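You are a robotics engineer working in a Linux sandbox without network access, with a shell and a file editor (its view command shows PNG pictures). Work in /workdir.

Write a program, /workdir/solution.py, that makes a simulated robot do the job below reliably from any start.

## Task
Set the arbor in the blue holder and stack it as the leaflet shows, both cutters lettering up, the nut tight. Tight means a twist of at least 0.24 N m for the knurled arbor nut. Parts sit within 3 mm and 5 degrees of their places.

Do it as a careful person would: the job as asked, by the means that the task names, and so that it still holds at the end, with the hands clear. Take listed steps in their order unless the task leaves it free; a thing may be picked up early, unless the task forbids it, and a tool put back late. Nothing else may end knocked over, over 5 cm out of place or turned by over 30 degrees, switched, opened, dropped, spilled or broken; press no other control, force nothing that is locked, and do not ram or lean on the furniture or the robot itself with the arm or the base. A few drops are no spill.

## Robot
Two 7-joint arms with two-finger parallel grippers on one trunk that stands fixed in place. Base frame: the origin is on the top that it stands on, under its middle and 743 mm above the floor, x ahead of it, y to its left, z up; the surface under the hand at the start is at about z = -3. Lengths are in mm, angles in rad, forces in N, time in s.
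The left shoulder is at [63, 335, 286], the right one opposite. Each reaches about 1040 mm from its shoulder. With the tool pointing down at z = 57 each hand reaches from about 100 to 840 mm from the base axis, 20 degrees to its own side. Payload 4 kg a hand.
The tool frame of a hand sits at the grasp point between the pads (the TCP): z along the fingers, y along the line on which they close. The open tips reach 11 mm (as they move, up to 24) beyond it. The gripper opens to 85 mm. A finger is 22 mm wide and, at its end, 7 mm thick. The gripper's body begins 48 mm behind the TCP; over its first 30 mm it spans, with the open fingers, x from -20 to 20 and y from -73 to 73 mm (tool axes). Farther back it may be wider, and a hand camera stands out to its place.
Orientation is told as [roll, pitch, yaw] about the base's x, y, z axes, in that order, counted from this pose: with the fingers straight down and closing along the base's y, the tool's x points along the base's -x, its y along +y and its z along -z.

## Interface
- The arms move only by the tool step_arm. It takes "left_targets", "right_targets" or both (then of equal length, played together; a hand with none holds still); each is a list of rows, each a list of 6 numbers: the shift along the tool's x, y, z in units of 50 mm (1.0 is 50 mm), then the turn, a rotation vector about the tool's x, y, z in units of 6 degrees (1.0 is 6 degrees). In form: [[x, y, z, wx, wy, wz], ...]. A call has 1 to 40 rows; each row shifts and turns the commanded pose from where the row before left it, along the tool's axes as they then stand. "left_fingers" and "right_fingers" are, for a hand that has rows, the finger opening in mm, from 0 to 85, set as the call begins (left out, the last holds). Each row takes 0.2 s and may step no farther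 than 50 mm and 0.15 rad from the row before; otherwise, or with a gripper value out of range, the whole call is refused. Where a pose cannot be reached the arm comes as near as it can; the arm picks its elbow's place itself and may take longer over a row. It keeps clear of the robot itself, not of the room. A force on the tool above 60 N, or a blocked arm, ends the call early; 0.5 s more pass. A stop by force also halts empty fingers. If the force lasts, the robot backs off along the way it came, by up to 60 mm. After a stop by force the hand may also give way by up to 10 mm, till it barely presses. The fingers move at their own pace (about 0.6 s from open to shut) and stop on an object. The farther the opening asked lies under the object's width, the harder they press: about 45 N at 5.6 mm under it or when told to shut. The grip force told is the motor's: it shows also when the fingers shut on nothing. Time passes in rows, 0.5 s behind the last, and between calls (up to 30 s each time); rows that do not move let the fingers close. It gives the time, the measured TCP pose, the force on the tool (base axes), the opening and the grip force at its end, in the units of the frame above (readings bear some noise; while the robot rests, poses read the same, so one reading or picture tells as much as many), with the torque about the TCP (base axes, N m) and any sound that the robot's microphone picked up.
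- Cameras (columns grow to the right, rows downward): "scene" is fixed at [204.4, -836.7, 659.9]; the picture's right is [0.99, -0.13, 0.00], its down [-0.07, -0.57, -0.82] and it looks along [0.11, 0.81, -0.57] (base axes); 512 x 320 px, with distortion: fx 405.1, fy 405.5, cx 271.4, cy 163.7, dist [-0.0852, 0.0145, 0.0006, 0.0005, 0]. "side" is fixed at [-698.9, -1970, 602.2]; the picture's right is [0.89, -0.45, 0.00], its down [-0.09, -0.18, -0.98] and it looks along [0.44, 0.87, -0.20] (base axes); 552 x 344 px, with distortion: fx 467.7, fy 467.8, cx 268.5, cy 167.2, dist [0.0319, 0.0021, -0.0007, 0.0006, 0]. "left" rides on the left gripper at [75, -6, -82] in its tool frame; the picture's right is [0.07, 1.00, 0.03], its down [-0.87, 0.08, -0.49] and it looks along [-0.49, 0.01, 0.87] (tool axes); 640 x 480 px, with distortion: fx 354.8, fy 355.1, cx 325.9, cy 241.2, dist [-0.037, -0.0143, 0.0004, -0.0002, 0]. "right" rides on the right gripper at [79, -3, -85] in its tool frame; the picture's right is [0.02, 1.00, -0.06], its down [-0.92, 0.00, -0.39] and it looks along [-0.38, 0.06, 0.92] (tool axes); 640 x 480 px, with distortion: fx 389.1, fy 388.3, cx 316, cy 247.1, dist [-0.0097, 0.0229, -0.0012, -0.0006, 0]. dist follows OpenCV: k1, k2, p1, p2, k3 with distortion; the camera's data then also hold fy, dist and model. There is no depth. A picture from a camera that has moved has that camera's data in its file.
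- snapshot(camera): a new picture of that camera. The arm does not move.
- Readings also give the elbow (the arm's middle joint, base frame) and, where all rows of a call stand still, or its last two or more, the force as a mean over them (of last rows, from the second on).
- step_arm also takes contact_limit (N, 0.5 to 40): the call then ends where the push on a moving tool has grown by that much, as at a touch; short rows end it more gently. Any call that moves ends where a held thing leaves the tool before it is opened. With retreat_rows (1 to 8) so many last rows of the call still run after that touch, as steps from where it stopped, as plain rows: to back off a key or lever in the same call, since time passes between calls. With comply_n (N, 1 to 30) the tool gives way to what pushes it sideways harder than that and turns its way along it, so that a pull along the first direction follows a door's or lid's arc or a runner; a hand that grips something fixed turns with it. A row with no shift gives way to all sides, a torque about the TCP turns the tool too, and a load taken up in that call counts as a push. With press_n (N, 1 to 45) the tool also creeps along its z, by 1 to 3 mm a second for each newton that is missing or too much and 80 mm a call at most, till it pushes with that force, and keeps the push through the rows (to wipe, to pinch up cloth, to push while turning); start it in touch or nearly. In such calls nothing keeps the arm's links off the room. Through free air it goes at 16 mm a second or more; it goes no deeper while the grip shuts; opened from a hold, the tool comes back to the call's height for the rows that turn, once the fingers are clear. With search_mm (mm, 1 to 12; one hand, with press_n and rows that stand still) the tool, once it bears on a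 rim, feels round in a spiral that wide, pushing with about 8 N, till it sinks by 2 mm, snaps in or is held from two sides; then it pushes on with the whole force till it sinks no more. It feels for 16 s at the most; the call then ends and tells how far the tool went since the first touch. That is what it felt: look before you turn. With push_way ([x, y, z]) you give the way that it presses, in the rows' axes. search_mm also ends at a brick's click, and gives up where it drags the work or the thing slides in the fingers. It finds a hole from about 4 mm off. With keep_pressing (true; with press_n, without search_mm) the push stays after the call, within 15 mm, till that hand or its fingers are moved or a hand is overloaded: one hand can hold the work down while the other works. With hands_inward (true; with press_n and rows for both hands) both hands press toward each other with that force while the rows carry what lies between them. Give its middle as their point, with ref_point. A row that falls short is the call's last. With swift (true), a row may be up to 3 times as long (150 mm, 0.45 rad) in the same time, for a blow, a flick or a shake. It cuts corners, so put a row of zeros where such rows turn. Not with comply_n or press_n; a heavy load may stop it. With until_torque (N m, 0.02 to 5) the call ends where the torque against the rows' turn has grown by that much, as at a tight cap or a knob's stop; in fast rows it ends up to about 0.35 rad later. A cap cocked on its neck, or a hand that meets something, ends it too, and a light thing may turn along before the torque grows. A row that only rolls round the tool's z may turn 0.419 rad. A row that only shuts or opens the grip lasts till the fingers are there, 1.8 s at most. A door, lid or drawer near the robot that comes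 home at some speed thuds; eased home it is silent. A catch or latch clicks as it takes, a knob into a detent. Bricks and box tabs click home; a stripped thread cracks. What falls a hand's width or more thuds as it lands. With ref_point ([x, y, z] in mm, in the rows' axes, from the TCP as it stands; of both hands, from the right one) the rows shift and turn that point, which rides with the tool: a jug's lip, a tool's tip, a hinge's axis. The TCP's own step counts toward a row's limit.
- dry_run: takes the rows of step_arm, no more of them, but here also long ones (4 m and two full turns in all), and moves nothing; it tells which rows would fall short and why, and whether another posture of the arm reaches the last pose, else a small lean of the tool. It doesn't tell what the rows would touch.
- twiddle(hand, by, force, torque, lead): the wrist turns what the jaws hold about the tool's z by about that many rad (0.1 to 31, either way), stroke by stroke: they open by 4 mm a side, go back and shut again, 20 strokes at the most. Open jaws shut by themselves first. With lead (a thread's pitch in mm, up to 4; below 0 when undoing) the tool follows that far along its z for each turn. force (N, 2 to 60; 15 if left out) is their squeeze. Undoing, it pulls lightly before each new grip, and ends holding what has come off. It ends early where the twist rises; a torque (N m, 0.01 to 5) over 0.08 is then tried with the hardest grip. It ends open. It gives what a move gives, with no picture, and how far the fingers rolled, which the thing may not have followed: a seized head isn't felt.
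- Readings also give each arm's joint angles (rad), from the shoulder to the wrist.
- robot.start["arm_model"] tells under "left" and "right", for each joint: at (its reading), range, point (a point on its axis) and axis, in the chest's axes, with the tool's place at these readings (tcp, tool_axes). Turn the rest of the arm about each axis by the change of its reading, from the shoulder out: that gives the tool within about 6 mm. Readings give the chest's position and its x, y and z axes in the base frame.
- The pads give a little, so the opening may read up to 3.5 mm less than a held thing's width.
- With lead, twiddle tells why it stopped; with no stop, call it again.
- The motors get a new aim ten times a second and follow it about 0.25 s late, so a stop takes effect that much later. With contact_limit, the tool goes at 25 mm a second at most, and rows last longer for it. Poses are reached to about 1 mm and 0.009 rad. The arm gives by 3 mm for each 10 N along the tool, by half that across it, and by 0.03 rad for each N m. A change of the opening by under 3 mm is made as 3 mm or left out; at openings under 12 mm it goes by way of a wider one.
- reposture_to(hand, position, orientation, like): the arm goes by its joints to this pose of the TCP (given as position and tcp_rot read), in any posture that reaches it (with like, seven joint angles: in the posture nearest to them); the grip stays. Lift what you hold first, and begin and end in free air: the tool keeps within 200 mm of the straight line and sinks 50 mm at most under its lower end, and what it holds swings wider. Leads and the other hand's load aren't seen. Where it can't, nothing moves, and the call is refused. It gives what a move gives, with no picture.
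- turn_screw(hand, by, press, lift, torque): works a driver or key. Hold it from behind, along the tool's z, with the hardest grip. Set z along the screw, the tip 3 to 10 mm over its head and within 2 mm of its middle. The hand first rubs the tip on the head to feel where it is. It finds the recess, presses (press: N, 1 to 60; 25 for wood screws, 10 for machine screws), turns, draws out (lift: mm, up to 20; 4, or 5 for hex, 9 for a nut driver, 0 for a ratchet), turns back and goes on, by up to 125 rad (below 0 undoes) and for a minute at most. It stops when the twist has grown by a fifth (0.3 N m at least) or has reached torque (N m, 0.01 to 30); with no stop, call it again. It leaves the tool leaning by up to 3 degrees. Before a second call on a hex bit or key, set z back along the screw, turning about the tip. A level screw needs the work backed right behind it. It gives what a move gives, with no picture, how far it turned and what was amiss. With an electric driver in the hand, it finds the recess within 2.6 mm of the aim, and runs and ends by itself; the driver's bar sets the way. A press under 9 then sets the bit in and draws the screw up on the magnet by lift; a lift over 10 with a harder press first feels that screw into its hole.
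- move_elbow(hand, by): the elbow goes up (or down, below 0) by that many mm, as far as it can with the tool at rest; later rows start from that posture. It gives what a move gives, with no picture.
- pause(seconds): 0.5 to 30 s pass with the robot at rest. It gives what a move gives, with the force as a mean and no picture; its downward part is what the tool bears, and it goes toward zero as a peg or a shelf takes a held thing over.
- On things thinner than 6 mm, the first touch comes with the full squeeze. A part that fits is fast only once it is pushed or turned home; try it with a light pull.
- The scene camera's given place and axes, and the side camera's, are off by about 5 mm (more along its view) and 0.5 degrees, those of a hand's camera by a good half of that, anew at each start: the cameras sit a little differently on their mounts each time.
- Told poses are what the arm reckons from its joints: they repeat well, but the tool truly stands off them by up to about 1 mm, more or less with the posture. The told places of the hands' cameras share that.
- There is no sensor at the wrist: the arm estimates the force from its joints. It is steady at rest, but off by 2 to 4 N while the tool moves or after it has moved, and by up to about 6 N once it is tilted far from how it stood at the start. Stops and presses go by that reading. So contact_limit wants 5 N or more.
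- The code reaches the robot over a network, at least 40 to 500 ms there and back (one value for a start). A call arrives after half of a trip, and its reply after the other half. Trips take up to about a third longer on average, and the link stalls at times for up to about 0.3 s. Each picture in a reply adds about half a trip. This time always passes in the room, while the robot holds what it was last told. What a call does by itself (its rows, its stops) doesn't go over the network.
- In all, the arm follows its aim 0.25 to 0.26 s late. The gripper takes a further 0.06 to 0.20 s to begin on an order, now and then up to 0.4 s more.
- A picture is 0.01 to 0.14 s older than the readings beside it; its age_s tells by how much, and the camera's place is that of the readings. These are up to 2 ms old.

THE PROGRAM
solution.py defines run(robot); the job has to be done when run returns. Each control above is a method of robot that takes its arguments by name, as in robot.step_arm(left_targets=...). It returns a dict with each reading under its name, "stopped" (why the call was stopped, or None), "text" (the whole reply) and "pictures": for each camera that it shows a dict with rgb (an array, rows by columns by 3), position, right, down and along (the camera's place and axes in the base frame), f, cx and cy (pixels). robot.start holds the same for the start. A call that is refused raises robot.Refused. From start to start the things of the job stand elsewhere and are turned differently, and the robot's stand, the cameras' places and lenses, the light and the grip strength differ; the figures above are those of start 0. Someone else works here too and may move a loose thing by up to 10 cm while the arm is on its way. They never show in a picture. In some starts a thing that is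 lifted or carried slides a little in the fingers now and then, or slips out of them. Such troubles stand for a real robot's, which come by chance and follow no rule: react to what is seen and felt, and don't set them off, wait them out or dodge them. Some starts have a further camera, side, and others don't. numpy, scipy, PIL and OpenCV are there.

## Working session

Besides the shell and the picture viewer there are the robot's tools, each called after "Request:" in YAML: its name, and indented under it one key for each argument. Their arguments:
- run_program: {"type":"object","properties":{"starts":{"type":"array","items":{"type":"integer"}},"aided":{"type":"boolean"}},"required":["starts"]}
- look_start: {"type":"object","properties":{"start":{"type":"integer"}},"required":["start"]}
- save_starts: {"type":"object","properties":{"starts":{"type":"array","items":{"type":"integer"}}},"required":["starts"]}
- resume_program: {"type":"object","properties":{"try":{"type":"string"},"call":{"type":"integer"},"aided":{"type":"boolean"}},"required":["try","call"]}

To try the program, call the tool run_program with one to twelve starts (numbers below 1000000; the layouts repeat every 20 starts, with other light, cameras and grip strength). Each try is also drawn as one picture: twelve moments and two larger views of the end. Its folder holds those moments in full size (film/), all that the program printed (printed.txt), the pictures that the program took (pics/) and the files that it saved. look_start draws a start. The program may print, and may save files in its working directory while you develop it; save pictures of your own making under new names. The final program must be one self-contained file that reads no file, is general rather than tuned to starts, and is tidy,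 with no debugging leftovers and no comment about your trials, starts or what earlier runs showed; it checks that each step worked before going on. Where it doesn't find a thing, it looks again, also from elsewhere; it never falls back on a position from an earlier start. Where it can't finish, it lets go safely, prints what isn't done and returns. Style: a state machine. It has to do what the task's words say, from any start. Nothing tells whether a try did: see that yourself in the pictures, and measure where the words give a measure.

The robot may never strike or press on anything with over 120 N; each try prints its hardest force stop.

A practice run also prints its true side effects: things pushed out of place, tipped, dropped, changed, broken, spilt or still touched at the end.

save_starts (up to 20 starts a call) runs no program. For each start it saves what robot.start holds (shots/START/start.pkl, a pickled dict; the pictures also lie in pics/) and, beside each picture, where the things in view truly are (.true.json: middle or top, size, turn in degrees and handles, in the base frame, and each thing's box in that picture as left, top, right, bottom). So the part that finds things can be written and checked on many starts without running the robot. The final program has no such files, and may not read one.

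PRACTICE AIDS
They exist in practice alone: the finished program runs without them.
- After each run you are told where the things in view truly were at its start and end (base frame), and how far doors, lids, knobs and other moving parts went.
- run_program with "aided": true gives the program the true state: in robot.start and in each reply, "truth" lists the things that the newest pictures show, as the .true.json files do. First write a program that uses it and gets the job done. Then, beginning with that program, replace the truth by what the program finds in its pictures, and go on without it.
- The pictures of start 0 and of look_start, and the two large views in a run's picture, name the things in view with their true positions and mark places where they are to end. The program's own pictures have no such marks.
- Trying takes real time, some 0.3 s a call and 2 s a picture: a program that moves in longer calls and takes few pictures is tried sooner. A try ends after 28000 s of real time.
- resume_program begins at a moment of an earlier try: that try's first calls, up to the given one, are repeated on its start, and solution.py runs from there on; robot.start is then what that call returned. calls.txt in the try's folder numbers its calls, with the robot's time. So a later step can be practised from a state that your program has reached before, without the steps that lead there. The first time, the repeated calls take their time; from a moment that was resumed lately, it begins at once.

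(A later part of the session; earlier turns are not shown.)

View /workdir/tmp/m1.png

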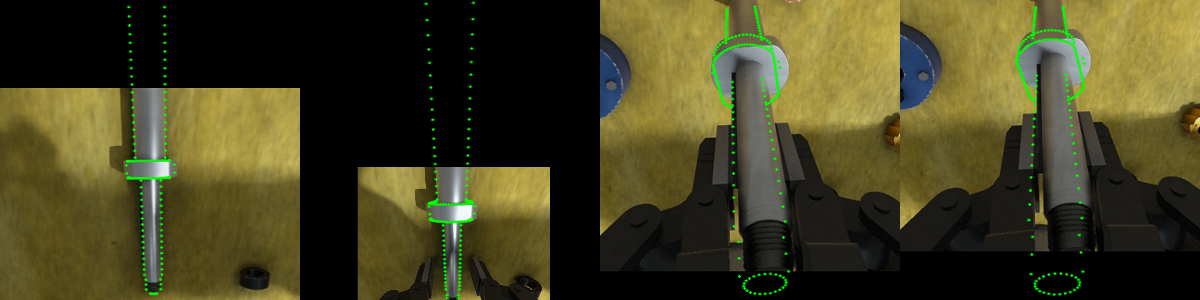

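```bash
cd /workdir && wc -l src/*.py && cat src/00_head.py src/10_shapes.py src/20_view.py
```

```text
   65 src/00_head.py
  187 src/10_shapes.py
  122 src/20_view.py
  324 src/30_fit.py
  175 src/40_arm.py
  138 src/50_room.py
  201 src/60_grip.py
  390 src/80_job.py
   36 src/99_dev.py
 1638 total
"""Set a stub arbor in its holder, stack the cutter gang on it and tighten the nut.

Lengths are in mm, angles in rad, and places in the robot's base frame.
"""
import copy
import itertools
import math
from dataclasses import dataclass, replace
from functools import cached_property

import cv2
import numpy as np
from scipy import ndimage
from scipy.optimize import least_squares, linear_sum_assignment
from scipy.spatial.distance import cdist
from scipy.spatial.transform import Rotation

UP = np.array([0.0, 0.0, 1.0])
TOOL_DOWN = np.diag([-1.0, 1.0, -1.0])


class Trouble(Exception):
    """A step did not come out as it should."""


def wrap(angle):
    return (angle + math.pi) % math.tau - math.pi


def polar(radius, angle, z=0.0):
    return np.stack(np.broadcast_arrays(radius * np.cos(angle), radius * np.sin(angle), z), -1)


def bearing(vector):
    return math.atan2(vector[1], vector[0])


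def apart(a, b):
    """The distance between two places as seen from above."""
    return math.hypot(a[0] - b[0], a[1] - b[1])


def turned(heading, tilt=0.0):
    """Axes whose x points to this heading, raised by the tilt."""
    return Rotation.from_euler("yz", np.stack(np.broadcast_arrays(-tilt, heading), -1)).as_matrix()


def finger_reach(gap):
    """How far the fingertips stand beyond the TCP at this opening."""
    return float(np.interp(gap, [0, 28, 44, 60, 85], [24, 23.6, 21.9, 18.9, 10.7]))


def chain(start, end, radius, count):
    """Balls [x, y, z, radius] in a row."""
    centres = np.linspace(start, end, count, axis=-2)
    return np.concatenate([centres, np.full(centres.shape[:-1] + (1,), radius)], -1)


def blur(image, sigma):
    return cv2.GaussianBlur(image, (0, 0), sigma)


TRUNK = np.vstack([chain([0, 0, 0], [0, 0, 60], 48, 3), chain([-110, 0, 112], [82, 0, 112], 29, 9),
                   chain([0, 0, 120], [-190, 0, 900], 26, 22)]
                  + [chain([60, y, 0], [60, y, 290], 54, 8) for y in (-330, 330)])


# ---------------------------------------------------------------- the things of the job

def circle(radius, z):
    return polar(radius, np.linspace(0, math.tau, 49), z)


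def with_flats(radius, half_width, z):
    line = circle(radius, z)
    line[:, 1] = np.clip(line[:, 1], -half_width, half_width)
    return line


def keyed_bore(radius, z):
    half_width, depth = 2.1, 10.1
    start = math.asin(half_width / radius)
    arc = polar(radius, np.linspace(start, math.tau - start, 40), z)
    return np.vstack([arc, [[depth, -half_width, z], [depth, half_width, z]], arc[:1]])


def toothed(radius, height, count, first_angle, depth, twist):
    """A cutter's outline on both faces and the edges of its helical teeth."""
    shares = np.add.outer(np.arange(count), [0, 0.04, 0.35, 0.7]).ravel() / count
    angles = np.r_[shares, 1] * math.tau + first_angle
    radii = np.resize(radius - depth * np.array([1, 0, 0.17, 0.58]), len(angles))
    helix = np.linspace(0, 1, 6)
    return ([polar(radii, angles, height), polar(radii, angles + twist, 0)]
            + [polar(radius, angle + twist * helix, height * (1 - helix)) for angle in angles[1::4]])


def edge_points(line, spacing):
    """Evenly spaced points of a line in space, each followed by the line's direction there."""
    run = np.r_[0, np.cumsum(np.linalg.norm(np.diff(line, axis=0), axis=1))]
    at = np.linspace(0, run[-1], max(2, round(run[-1] / spacing)) + 1)
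    ends = np.stack([np.interp(at, run, column) for column in line.T], 1)
    steps = np.diff(ends, axis=0)
    return np.hstack([ends[:-1] + steps / 2, steps / np.linalg.norm(steps, axis=1)[:, None]])


class Shape:
    """A turned thing in its own frame: z along its axis from its foot, x toward its key."""
    keyed, faces_differ, teeth, colours = True, False, (), ()

    def __init__(self, name, tubes, lines):
        self.name = name
        self.tubes = tubes  # (bottom, top, inner radius, outer radius)
        self.solids = tubes  # what hides its edges
        self.height = max(tube[1] for tube in tubes)
        self.radius = max(tube[3] for tube in tubes)
        self.rims = np.vstack([edge_points(np.array(line, float), gap) for line, gap in lines])

    def edges(self, eye):
        """The points of the rims and outlines that show from this eye."""
        found = [self.rims]
        for bottom, top, _, radius in self.tubes:
            if apart(eye, UP) > 3 * radius:
                for side in (-1, 1):
                    angle = bearing(eye) + side * math.acos(radius / apart(eye, UP))
                    found.append(edge_points(polar(radius, angle, [bottom, top]), 2 + self.height / 70))
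        points = np.vstack(found)
        rays = eye - points[:, :3]
        rays /= np.linalg.norm(rays, axis=1)[:, None]
        probes = points[:, None, :3] + rays[:, None] * np.geomspace(1, 2 * self.height, 24)[:, None]
        r, z = np.hypot(probes[..., 0], probes[..., 1]), probes[..., 2]
        hidden = np.zeros(len(points), bool)
        for bottom, top, inner, outer in self.solids:
            hidden |= ((bottom < z) & (z < top) & (inner < r) & (r < outer - 0.3)).any(1)
        return points[~hidden]


class Ring(Shape):
    def __init__(self, name, diameter, height, bore=8.2, keyed=False, teeth=(), boss=(), colours=()):
        radius = diameter / 2
        self.bore, self.keyed, self.teeth, self.colours = bore, keyed, teeth, colours
        self.faces_differ = bool(teeth or boss)
        tubes = [(0, boss[1], bore, boss[0] / 2), (boss[1], height, bore, radius)] if boss else [(0, height, bore, radius)]
        lines = [(keyed_bore(bore, z) if keyed else circle(bore, z), 1) for z in (0, height)]
        if teeth:
            lines += zip(toothed(radius, height, *teeth), [1.8, 1.8] + [4] * teeth[0])
        else:
            lines += [(circle(tube[3], z), 1.8) for tube in tubes for z in tube[:2]]
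        super().__init__(name, tubes, lines)

    def on_spindle(self):
        """The shape as it shows with the arbor through it."""
        shape = copy.copy(self)
        shape.solids = self.tubes + [(0, 100, 0, 11.5)]
        return shape


FLANGE_TOP = 110
ARBOR_SINKS = 72  # how far the arbor's foot lies under the bench's top once it is seated
PITCH = 1.5
ARBOR = Shape(
    "arbor",
    [(0, 98, 0, 12), (98, FLANGE_TOP, 0, 19), (FLANGE_TOP, 196, 0, 8), (196, 210, 0, 6.7)],
    [(with_flats(21, 16, 98), 2), (with_flats(21, 16, FLANGE_TOP), 1.5), (circle(5.7, 210), 1.5),
     ([[9.5, y, z] for y, z in ((2, 112), (2, 180), (-2, 180), (-2, 112))], 4)])
HOLDER = Shape(
    "holder", [(0, 24, 12.5, 42)],
    [(circle(42, 0), 4), (circle(42, 24), 4), (circle(14.5, 24), 2)]
    + [(circle(4.5, 28) + [33.5 * side, 0, 0], 1.5) for side in (-1, 1)]
    + [([[x, y * side, 35] for x, y in ((12, 16.5), (12, 28), (-12, 28), (-12, 16.5), (12, 16.5))], 2)
       for side in (-1, 1)])
NUT = Ring("nut", 34, 17, bore=7.2, boss=(26, 6), colours=(-1, 0.33))
RINGS = [  # in the leaflet's order, from the flange up
    Ring("short collar", 28, 12, keyed=True),
    Ring("large cutter", 50, 25, keyed=True, teeth=(12, -0.015, 4.0, -0.5)),
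    Ring("long collar", 28, 19, keyed=True),
    Ring("small cutter", 40, 20, keyed=True, teeth=(10, 0.035, 3.3, 0.6)),
    Ring("running bush", 34, 14, colours=(0.33, 1)),
    NUT,
]


@dataclass
class Thing:
    """A shape at a place; score tells how well the pictures bear that out, up to 1."""
    shape: Shape
    foot: np.ndarray
    axes: np.ndarray
    scale: float = 1.0
    score: float = 0.0

    @property
    def height(self):
        return self.shape.height * self.scale

    @property
    def radius(self):
        return self.shape.radius * self.scale

    @property
    def yaw(self):
        return bearing(self.axes[:, 0])

    @property
    def upright(self):
        return self.axes[2, 2] > 0.995

    @property
    def standing(self):
        return abs(self.axes[2, 2]) > 0.995

    @property
    def middle(self):
        return self.along(self.height / 2)

    def along(self, distance):
        return self.foot + self.axes[:, 2] * distance

    def flipped(self):
        return replace(self, foot=self.along(self.height), axes=self.axes * [1, -1, -1])

    def spun(self, angle):
        return replace(self, axes=self.axes @ turned(angle))

    def shifted(self, way):
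        return replace(self, foot=self.foot + way)

    def resting(self, place):
        """The thing, turned as it is, with its middle over this place and its lowest point level with it."""
        return self.shifted(place - np.r_[self.middle[:2], np.vstack(self.hulls(0))[:, 2].min()])

    def hulls(self, margin):
        """For each of its tubes, points that enclose it with a margin."""
        return [self.foot + np.vstack([circle(outer + margin, bottom - margin),
                                       circle(outer + margin, top + margin)]) @ self.axes.T
                for bottom, top, _, outer in self.shape.tubes]

    def distance(self, points):
        local = (points - self.foot) @ self.axes
        r, z = np.hypot(local[..., 0], local[..., 1]), local[..., 2]
        return np.min([np.maximum(r - outer, np.maximum(bottom - z, z - top))
                       for bottom, top, _, outer in self.shape.tubes], 0)

    def balls(self):
        return np.vstack([chain(self.along(bottom), self.along(top), outer, 2 + int((top - bottom) / 25))
                          for bottom, top, _, outer in self.shape.tubes])

    def moved(self, origin, axes):
        """Where it is when the frame that it is given in stands at this origin with these axes."""
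        return replace(self, foot=origin + axes @ self.foot, axes=axes @ self.axes)

    def within(self, origin, axes):
        return self.moved(-axes.T @ origin, axes.T)


# ---------------------------------------------------------------- pictures

def edge_field(image):
    """For each pixel, the doubled angle of the edge's normal as a vector, of length 1 on a crest."""
    gx = cv2.Sobel(image, cv2.CV_32F, 1, 0, scale=1 / 8)
    gy = cv2.Sobel(image, cv2.CV_32F, 0, 1, scale=1 / 8)
    xx, yy, xy = (np.einsum("ijk,ijk->ij", a, b) for a, b in ((gx, gx), (gy, gy), (gx, gy)))
    crest = cv2.dilate(xx + yy, np.ones((3, 3))) + (1.0 + 0.015 * image[..., 0]) ** 2
    return np.dstack([(xx - yy) / crest, 2 * xy / crest])


OPPONENT = np.array([[1 / 3, 1 / 3, 1 / 3], [1, -1, 0], [0.3, 0.3, -0.6]], np.float32)


class View:
    """A picture of a hand camera, free of distortion, with the place it was taken from."""
    stride = 1  # of a thing's edge points, every so-manyth is looked up

    def __init__(self, picture, hand, tcp, tool, gap, mount_error):
        self.hand, self.tcp, self.tool = hand, tcp, tool
        self.lens = np.array([[picture["f"], 0, picture["cx"]],
                              [0, picture.get("fy", picture["f"]), picture["cy"]], [0, 0, 1]])
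        self.told_eye = np.array(picture["position"], float)
        self.told_axes = Rotation.from_matrix(
            np.array([picture["right"], picture["down"], picture["along"]]).T).as_matrix()
        self.correct(mount_error)
        rgb = np.asarray(picture["rgb"], np.uint8)
        maps = cv2.initUndistortRectifyMap(self.lens, np.array(picture.get("dist", [0.0] * 5), float),
                                           None, self.lens, rgb.shape[1::-1], cv2.CV_32FC1)
        self.rgb = cv2.remap(rgb, *maps, cv2.INTER_CUBIC, borderMode=cv2.BORDER_REPLICATE)
        self.clear = cv2.remap(np.ones(rgb.shape[:2], np.uint8), *maps, cv2.INTER_NEAREST)
        self.mask_fingers(gap)
        self.edges = np.dstack([edge_field(self.colour()), self.clear]) * self.clear[..., None]

    def colour(self):
        """Brightness, red against green, and yellow against blue."""
        return cv2.transform(blur(self.rgb.astype(np.float32), 0.6), OPPONENT)

    def softened(self):
        """The view with its edges spread out, for fits that start from a rough guess."""
        soft = copy.copy(self)
        soft.edges, soft.stride = blur(self.edges, 1.5), 3
        return soft

    def correct(self, mount_error):
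        self.eye = self.told_eye + self.tool @ mount_error[:3]
        self.axes = self.told_axes @ Rotation.from_rotvec(mount_error[3:]).as_matrix()

    def mask_fingers(self, gap):
        inner, tip = gap / 2 - 1, finger_reach(gap) + 2
        pad = [(inner, tip), (inner + 11, tip), (inner, tip - 42), (inner + 16, tip - 42)]
        links = [(inner, tip - 38), (inner + 30, tip - 38), (inner - 8, -48), (inner + 38, -48)]
        for side, outline in itertools.product((-1, 1), (pad, links)):
            corners = np.array([[x, side * y, z] for x in (-14, 14) for y, z in outline])
            self.blot(self.clear, self.tcp + corners @ self.tool.T)

    def blot(self, mask, corners):
        cv2.fillConvexPoly(mask, cv2.convexHull(np.clip(self.project(corners), -5000, 5000).astype(np.int32)), 0)

    def project(self, points):
        seen = (points - self.eye) @ (self.axes @ self.lens.T)
        return (seen[..., :2] / np.maximum(seen[..., 2:], 1)).astype(np.float32)

    def sample(self, image, points):
        return cv2.remap(image, self.project(points)[None], None, cv2.INTER_LINEAR)[0]

    def shows(self, thing):
        """Whether the thing is in the picture, and neither behind the fingers nor behind the trunk."""
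        if (cdist(np.linspace(thing.middle, self.eye, 25)[1:], TRUNK[:, :3]) < TRUNK[:, 3]).any():
            return False
        return self.sample(self.clear, thing.foot + thing.shape.rims[:, :3] @ thing.axes.T).mean() > 0.4


def calibrate(views):
    """The mounting error of each hand's camera and the bench's height, from the bench's grain."""
    hands = sorted({view.hand for view in views})
    sift, matcher = cv2.SIFT_create(1500, contrastThreshold=0.008), cv2.BFMatcher()
    features = []
    for view in views:
        keys, looks = sift.detectAndCompute(cv2.cvtColor(view.rgb, cv2.COLOR_RGB2GRAY), view.clear)
        pixels = np.array([[key.pt[0] - 0.25, key.pt[1] - 0.25, 1] for key in keys]).reshape(-1, 3)
        features.append((pixels @ np.linalg.inv(view.lens).T, looks))
    owners, rays = [], []
    for i, j in itertools.combinations(range(len(views)), 2):
        if min(len(features[i][0]), len(features[j][0])) >= 2:
            pairs = [a for a, b in matcher.knnMatch(features[i][1], features[j][1], k=2)
                     if a.distance < 0.75 * b.distance]
            for pair in sorted(pairs, key=lambda match: match.distance)[:60]:
                owners.append((i, j))
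                rays.append((features[i][0][pair.queryIdx], features[j][0][pair.trainIdx]))
    owners, rays = np.array(owners, int).reshape(-1, 2), np.array(rays).reshape(-1, 2, 3)
    mount_spread = np.array([3, 3, 3, 0.006, 0.006, 0.006])

    def unpack(x):
        rows = x[1:].reshape(-1, 6)
        return x[0], dict(zip(hands, rows * mount_spread)), rows[len(hands):]

    def mismatch(x):
        bench, errors, wobble = unpack(x)
        for view in views:
            view.correct(errors[view.hand])
        eyes = (np.array([view.eye for view in views]) + wobble[:, :3] * 0.3)[owners]
        axes = Rotation.from_rotvec(wobble[:, 3:] * 0.0007).as_matrix() @ [view.axes for view in views]
        ways = np.einsum("nkij,nkj->nki", axes[owners], rays)
        spots = eyes[..., :2] + ways[..., :2] * (bench - eyes[..., 2:]) / ways[..., 2:]
        return spots[:, 0] - spots[:, 1]

    def residuals(x, tolerance):
        error = mismatch(x)
        return np.r_[(error / np.sqrt(1 + (error ** 2).sum(1)[:, None] / tolerance ** 2)).ravel(), x[1:]]

    x = np.zeros(1 + 6 * (len(hands) + len(views)))
    for gate, tolerance in ((40, 8), (10, 2), (3, 0.8)):
        near = np.linalg.norm(mismatch(x), axis=1) < gate
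        owners, rays = owners[near], rays[near]
        if len(owners) < 100:
            raise Trouble("the pictures show too little of the bench")
        x = least_squares(residuals, x, args=(tolerance,), max_nfev=6).x
    mismatch(x)
    return unpack(x)[:2]
```

```bash
cd /workdir && cat src/30_fit.py
```

```text
# ---------------------------------------------------------------- finding things

BENCH_CORNER, BENCH_SIZE = (-200, -750), (1050, 1500)
SEEN = 0.26  # the least score of a thing that is really there
SURE = 0.40  # a score that ends the search for a better fit
SPINS = np.radians(np.arange(-14, 346, 2))


def outlines(thing, views, changes):
    """For each view that shows the thing: a weight, the doubled angle of the normal, and what the
    picture says of it (-1 to 1), for each edge point after each change (shift, turn, growth).

    The turn is about the middle of the thing's top and in the thing's own axes.
    """
    maps = thing.axes @ Rotation.from_rotvec(changes[:, 3:6]).as_matrix()
    maps = maps.transpose(0, 2, 1) * (thing.scale * (1 + changes[:, 6, None, None]))
    tops = (thing.along(thing.height) + changes[:, :3])[:, None]
    for view in (view for view in views if view.shows(thing)):
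        edges = thing.shape.edges((view.eye - thing.foot) @ thing.axes / thing.scale)[::view.stride]
        points = tops + (edges[:, :3] - UP * thing.shape.height) @ maps
        pixels = view.project(points)
        ways = (view.project(points + edges[:, 3:] @ maps) - pixels).view(np.complex64)[..., 0]
        lengths = np.abs(ways) + 1e-6
        normals = -(ways / lengths) ** 2
        field = cv2.remap(view.edges, pixels, None, cv2.INTER_LINEAR)
        weights = field[..., 2] * lengths * np.float32(300 / np.linalg.norm(view.eye - thing.foot))
        yield weights, normals, field[..., 0] * normals.real + field[..., 1] * normals.imag


def agreement(thing, views, changes):
    """How well the views show the thing's edges after each change of it."""
    total, count = np.zeros(len(changes)), np.ones(len(changes))
    for weights, _, support in outlines(thing, views, changes):
        total += (weights * support).sum(1)
        count += weights.sum(1)
    return total / count


def changed(thing, change, score):
    axes = thing.axes @ Rotation.from_rotvec(change[3:6]).as_matrix()
    growth = 1 + change[6]
    foot = thing.along(thing.height) + change[:3] - axes[:, 2] * thing.height * growth
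    return Thing(thing.shape, foot, axes, thing.scale * growth, float(score))


def refine(thing, views, freedom, rounds=7):
    """The best fit near the given one; each row of freedom is a change that may be made."""
    random = np.random.default_rng(0)
    mean, spread = np.zeros(len(freedom)), np.eye(len(freedom))
    best = mean
    for _ in range(rounds):
        trials = np.vstack([best, mean, random.multivariate_normal(mean, spread, 40 * len(freedom))])
        trials = np.clip(trials, -2.5, 2.5)
        scores = agreement(thing, views, trials @ freedom)
        elite = trials[np.argsort(-scores)[:len(trials) // 8]]
        best, mean, spread = elite[0], elite.mean(0), 0.8 * np.cov(elite.T) + 0.2 * spread
    return changed(thing, best @ freedom, scores.max())


def leeway(across=0.0, up=0.0, lean=0.0, spin=0.0, growth=0.0):
    sizes = np.array([across, across, up, lean, lean, spin, growth])
    return np.diag(sizes)[sizes > 0]


def best_shift(thing, views, shifts):
    scores = agreement(thing, views, np.pad(shifts, ((0, 0), (0, 4))))
    return replace(thing.shifted(shifts[scores.argmax()]), score=scores.max())


def best_of(fits):
    return max(fits, key=lambda fit: fit.score)


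def spin_agreement(thing, views):
    """How well the views show the thing after each of the SPINS."""
    changes = np.outer(SPINS[:15], leeway(spin=1))
    return np.concatenate([agreement(thing.spun(angle), views, changes) for angle in SPINS[7::15]])


def best_spin(thing, views):
    if not thing.shape.keyed:
        return best_shift(thing, views, np.zeros((1, 3)))
    scores = spin_agreement(thing, views)
    return replace(thing.spun(SPINS[scores.argmax()]), score=scores.max())


def stances(thing):
    """The thing, and also upside down where that shows: by the nut's boss and by the run of a cutter's teeth."""
    return [thing, thing.flipped()] if thing.shape.faces_differ else [thing]


class Plan:
    """Views laid flat on a rectangle of the bench; rows run along x and columns along y."""

    def __init__(self, views, bench, corner, size, pitch):
        self.views, self.bench, self.corner, self.pitch = views, bench, np.array(corner[:2], float), pitch
        self.size = (round(size[1] / pitch), round(size[0] / pitch))
        self.seen = [self.flat(view, view.clear) for view in views]

    @cached_property
    def edges(self):
        """The edges of each flat view, in thousandths."""
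        return [np.int16(edge_field(self.flat(view, view.colour())) * 1000) * cv2.erode(seen, np.ones((5, 5)))[..., None]
                for view, seen in zip(self.views, self.seen)]

    def flat(self, view, image):
        origin = np.r_[self.corner, self.bench] - view.eye
        warp = view.lens @ view.axes.T @ np.array([[0, self.pitch, 0], [self.pitch, 0, 0], origin]).T
        columns, rows = np.arange(self.size[0]), np.arange(self.size[1])[:, None]
        flat = cv2.warpPerspective(image, warp, self.size, flags=cv2.INTER_LINEAR | cv2.WARP_INVERSE_MAP)
        flat[warp[2, 0] * columns + warp[2, 1] * rows + warp[2, 2] < 1] = 0
        return flat

    def summed(self, layers, height):
        """The sum of one flat layer for each view, as they fall on a level over the bench."""
        total = 0
        for view, layer in zip(self.views, layers):
            eye = view.eye[2] - self.bench
            shrink = max(eye - height, 1) / eye
            row, column = (view.eye[:2] - self.corner) / self.pitch * (1 - shrink)
            total = total + cv2.warpAffine(layer, np.array([[shrink, 0, column], [0, shrink, row]]), self.size)
        return total

    def roundness(self, height, radii):
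        """For each place, how much of level circles about it the views agree on."""
        field = self.summed(self.edges, height) / ((self.summed(self.seen, height)[..., None] + 1) * np.float32(1000))
        half = math.ceil(max(radii) / self.pitch) + 3
        rows, columns = np.mgrid[-half:half + 1, -half:half + 1]
        bands = [np.exp(-(np.hypot(rows, columns) - radius / self.pitch) ** 2) for radius in radii]
        band = np.mean([band / band.sum() for band in bands], 0)
        angle = 2 * np.arctan2(rows, columns)
        return (cv2.filter2D(field[..., 0], -1, band * np.cos(angle))
                + cv2.filter2D(field[..., 1], -1, band * np.sin(angle)))

    def likely_places(self, shape, count):
        if shape is ARBOR:
            votes = self.roundness(FLANGE_TOP, [21, 21, 16.5]) + self.roundness(shape.height, [6.2])
        elif shape is HOLDER:
            votes = self.roundness(shape.height, [shape.radius, shape.radius, 14])
        else:
            votes = self.roundness(shape.height, [shape.radius - bool(shape.teeth), shape.bore])
        rows, columns = np.nonzero((votes == ndimage.maximum_filter(votes, round(24 / self.pitch))) & (votes > 0.03))
        order = np.argsort(-votes[rows, columns])[:count]
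        return [np.r_[self.corner + self.pitch * np.array([rows[k], columns[k]]), self.bench] for k in order]

    def bare_bench(self):
        """For each view, where it shows the bench's own colour and the grain that the others show."""
        grains, tints = [], []
        for view, seen in zip(self.views, self.seen):
            colour = view.colour()
            light = np.maximum(colour[..., :1], 0) + 8
            flat = self.flat(view, np.dstack([np.log(light), colour[..., 1:] / light]))
            grains.append(evened(blur(flat[..., 0], 0.6) - blur(flat[..., 0], 1.5)) * cv2.erode(seen, np.ones((7, 7))))
            tints.append(np.float16(flat[..., 1:]))
        total, masks = sum(grains), []
        for grain, tint in zip(grains, map(np.float32, tints)):
            same = same_grain(grain, evened(total - grain))
            if same.any():
                usual = np.median(tint[same], 0)
                same &= np.linalg.norm(blur(tint, 1) - usual, axis=2) < 0.04 + 0.25 * np.linalg.norm(usual)
            masks.append(cv2.morphologyEx(np.uint8(same), cv2.MORPH_OPEN, np.ones((7, 7))))
        return masks


def evened(grain):
    return grain / np.sqrt(blur(grain * grain, 2) + 4e-6)


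def same_grain(first, second):
    """Where two textures agree along every direction, which stripes that line up by chance do not."""
    (ax, ay), (bx, by) = np.gradient(first), np.gradient(second)
    xx = blur(ax * bx - 0.2 * (ax * ax + bx * bx), 3)
    yy = blur(ay * by - 0.2 * (ay * ay + by * by), 3)
    xy = blur((ax * by + ay * bx) / 2 - 0.2 * (ax * ay + bx * by), 3)
    return (xx > 0) & (xx * yy > xy * xy)


def key_darkness(arbor, view):
    """Above 0 if the view shows a dark line where the key should be, below 0 if it shows none."""
    way = (view.eye - arbor.middle) @ arbor.axes
    across = polar(np.arange(-12, 13) / 2, bearing(way) + math.pi / 2)
    strips = arbor.foot + (polar(9, 0, np.arange(120, 175, 2.0))[:, None] + across).reshape(-1, 3) @ arbor.axes.T
    if abs(bearing(way)) > 1.2 or apart(way, UP) < 0.12 * way[2] or not view.sample(view.clear, strips).all():
        return 0.0
    light = np.log(view.sample(view.rgb, strips).mean(1) + 5).reshape(-1, len(across)).mean(0)
    valley = (np.minimum(light[:-14], light[14:]) - light[7:-7]).max()
    return (valley - 0.3) / np.linalg.norm(way)


def key_side(arbor, views):
    """The arbor, turned by half a turn if its key shows on the other side."""
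    return max((arbor, arbor.spun(math.pi)), key=lambda thing: sum(key_darkness(thing, view) for view in views))


def notch_signs(ring, view):
    """For each of the SPINS, how much more the ring's face, where the keyway would be, looks like its bore."""
    def smooth(values, width):
        return ndimage.uniform_filter1d(values, width, axis=0, mode="wrap")

    def colours(radius, width):
        lines = [ring.middle + UP * ring.height / 2 + polar(ring.scale * (radius + step), SPINS) @ ring.axes.T
                 for step in (-0.35, 0, 0.35)]
        light = np.log(np.mean([view.sample(view.rgb, line) for line in lines], 0) + 12)
        return smooth(light @ OPPONENT.T * [1, 3, 5], width)

    to_face, to_bore = (np.linalg.norm(colours(9.2, 3) - other, axis=1) for other in (colours(11.4, 15), colours(7.3, 3)))
    signs = (to_face - to_bore) / (to_face + to_bore + 0.2)
    return smooth(signs, 13) - smooth(signs, 25)


def keyway_side(ring, views):
    """The ring, turned to where the nearest views show its keyway."""
    def distance(view):
        return np.linalg.norm(view.eye - ring.middle)

    votes = np.zeros(len(SPINS))
    for view in sorted((view for view in views if view.shows(ring)), key=distance)[:8]:
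        seen = refine(ring, [view], leeway(across=0.8, growth=0.015), rounds=5)
        votes += (spin_agreement(seen, [view]) + 0.25 * notch_signs(seen, view)) * max(seen.score, 0) / distance(view)
    return ring.spun(SPINS[votes.argmax()])


def keyed_round(thing, views):
    """A standing thing, turned to where its key or keyway shows."""
    if thing.shape in RINGS and thing.shape.keyed:
        return keyway_side(thing, views)
    return key_side(thing, views) if thing.shape is ARBOR else thing


def fit_standing(thing, views):
    """The best fit of a thing that stands on either end at about this place."""
    return best_of(best_spin(refine(best_spin(stance, views), views, leeway(across=1.5, spin=0.05), rounds=4), views)
                   for stance in stances(thing))


def colourfulness(ring, views):
    """How much redder than blue a ring is."""
    wall = ring.middle + circle((ring.shape.bore + ring.radius) / 2, 0) @ ring.axes.T
    colours = np.vstack([view.sample(view.rgb, wall)[view.sample(view.clear, wall) > 0] for view in views]) + 1.0
    return float(np.median(1 - colours[:, 2] / colours[:, 0])) if len(colours) else 0.0


def rated(thing, views):
    """The thing with a stricter score. Half of it comes from the edges in the worst direction,
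    so that a straight line cannot pass for a ring, and a wrong colour lowers it."""
    total, count = 0.0, 50.0
    for weights, normals, support in outlines(thing, views, np.zeros((1, 7))):
        facing = weights * (1 + (normals * np.exp(1j * np.arange(6)[:, None] * math.tau / 6)).real) ** 2
        worst = ((facing * support).sum(1) / (facing.sum(1) + 1)).min()
        total += (weights * (support + worst)).sum() / 2
        count += weights.sum()
    colours = thing.shape.colours
    doubtful = colours and total > 0 and not colours[0] < colourfulness(thing, views) < colours[1]
    return replace(thing, score=total / count * (0.6 if doubtful else 1))


def find(shapes, views, bench, taken=()):
    """Those of the shapes that the views show standing on the bench, away from the taken places."""
    plan = Plan(views, bench, BENCH_CORNER, BENCH_SIZE, 1.25)
    spots, fits, merits = [], {}, np.zeros((len(shapes), 5 * len(shapes)))
    for row, shape in enumerate(shapes):
        for place in plan.likely_places(shape, 5):
            fit = rated(fit_standing(Thing(shape, place, np.eye(3)), views), views)
            if fit.score < SEEN or any(apart(fit.foot, other) < HOLDER.radius for other in taken):
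                continue
            column = next((k for k, spot in enumerate(spots) if apart(spot, fit.foot) < 18), len(spots))
            spots[column:column + 1] = [fit.foot]
            fits[row, column], merits[row, column] = fit, fit.score
    return {shapes[row]: keyed_round(fits[row, column], views)
            for row, column in zip(*linear_sum_assignment(-merits ** 3)) if merits[row, column] >= SEEN}


def fit_on_axis(shape, views, seat, top):
    """The best fit of a shape that stands on its seat, or has caught on the way down to it from this height."""
    look = shape if shape is ARBOR else shape.on_spindle()
    fit = best_of(best_spin(stance, views) for rise in np.arange(0, top - seat[2] + 1, 2)
                  for stance in stances(Thing(look, seat + rise * UP, np.eye(3))))
    fit = rated(refine(fit, views, leeway(across=0.5, up=0.6, spin=0.03)), views)
    return keyed_round(replace(fit, shape=shape), views)


def fit_fallen(guess, views, soft_views):
    """The best fit, in any posture, near a rough guess."""
    swing = 3 / max(guess.radius, guess.height / 2)
    fits = []
    for fit in [guess, guess.flipped()] if guess.shape is ARBOR else stances(guess):
        fit = best_shift(fit, soft_views, np.outer(np.linspace(-0.5, 0.5, 71) * fit.height, fit.axes[:, 2]))
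        fit = best_spin(refine(fit, soft_views, leeway(across=2.5, up=2, lean=swing)), views)
        fits.append(refine(fit, views, leeway(across=0.7, up=0.7, lean=swing / 4, spin=0.04), rounds=5))
    return best_of(fits)


def fit_hanging(guesses, view):
    """The best fit of an arbor that hangs between the pads about as in one of the guesses."""
    soft_views = [view.softened()]
    shifts = np.array(list(itertools.product((-4, -2, 0, 2), (-1, 0, 1), range(-4, 10, 2)))) @ view.tool.T
    fit = best_of(best_shift(guess, soft_views, shifts) for guess in guesses)
    fit = refine(fit, soft_views, leeway(across=1.2, up=1.2, lean=0.02, spin=0.15))
    return refine(fit, [view], leeway(across=0.5, up=0.5, lean=0.01, spin=0.05))


def rummage(shape, views, places):
    """The best fits of a shape that lies or leans at one of these places, tried patch by patch in their order."""
    soft_views = [view.softened() for view in views]
    leans = {1.54: 60, 1.3: 60, 1.05: 48} if shape is ARBOR else {1.57: 25, 1.05: 12, 0.5: 8}  # and how many headings
    postures = [turned(heading, lean) for lean, count in leans.items() for heading in np.arange(count) * math.tau / count]
    patches, fits = {}, []
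    for place in places:
        patches.setdefault(tuple(place[:2] // (60 if shape is ARBOR else 36)), []).append(place)
    for patch in map(np.array, patches.values()):
        centre = patch.mean(0)
        guesses = [Thing(shape, centre, axes).resting(centre) for axes in postures]
        nearest = sorted((view for view in soft_views if view.shows(guesses[0])),
                         key=lambda view: np.linalg.norm(view.eye - centre))[:6]
        if len(nearest) >= 2:
            guesses = sorted((best_shift(guess, nearest, patch - centre) for guess in guesses), key=lambda fit: -fit.score)
            guess = best_of(rated(guess, nearest) for guess in guesses[:8])
            if guess.score > 0.05:
                fits.append(rated(fit_fallen(guess, views, soft_views), views))
        if fits and fits[-1].score > SURE:
            break
    return fits
```

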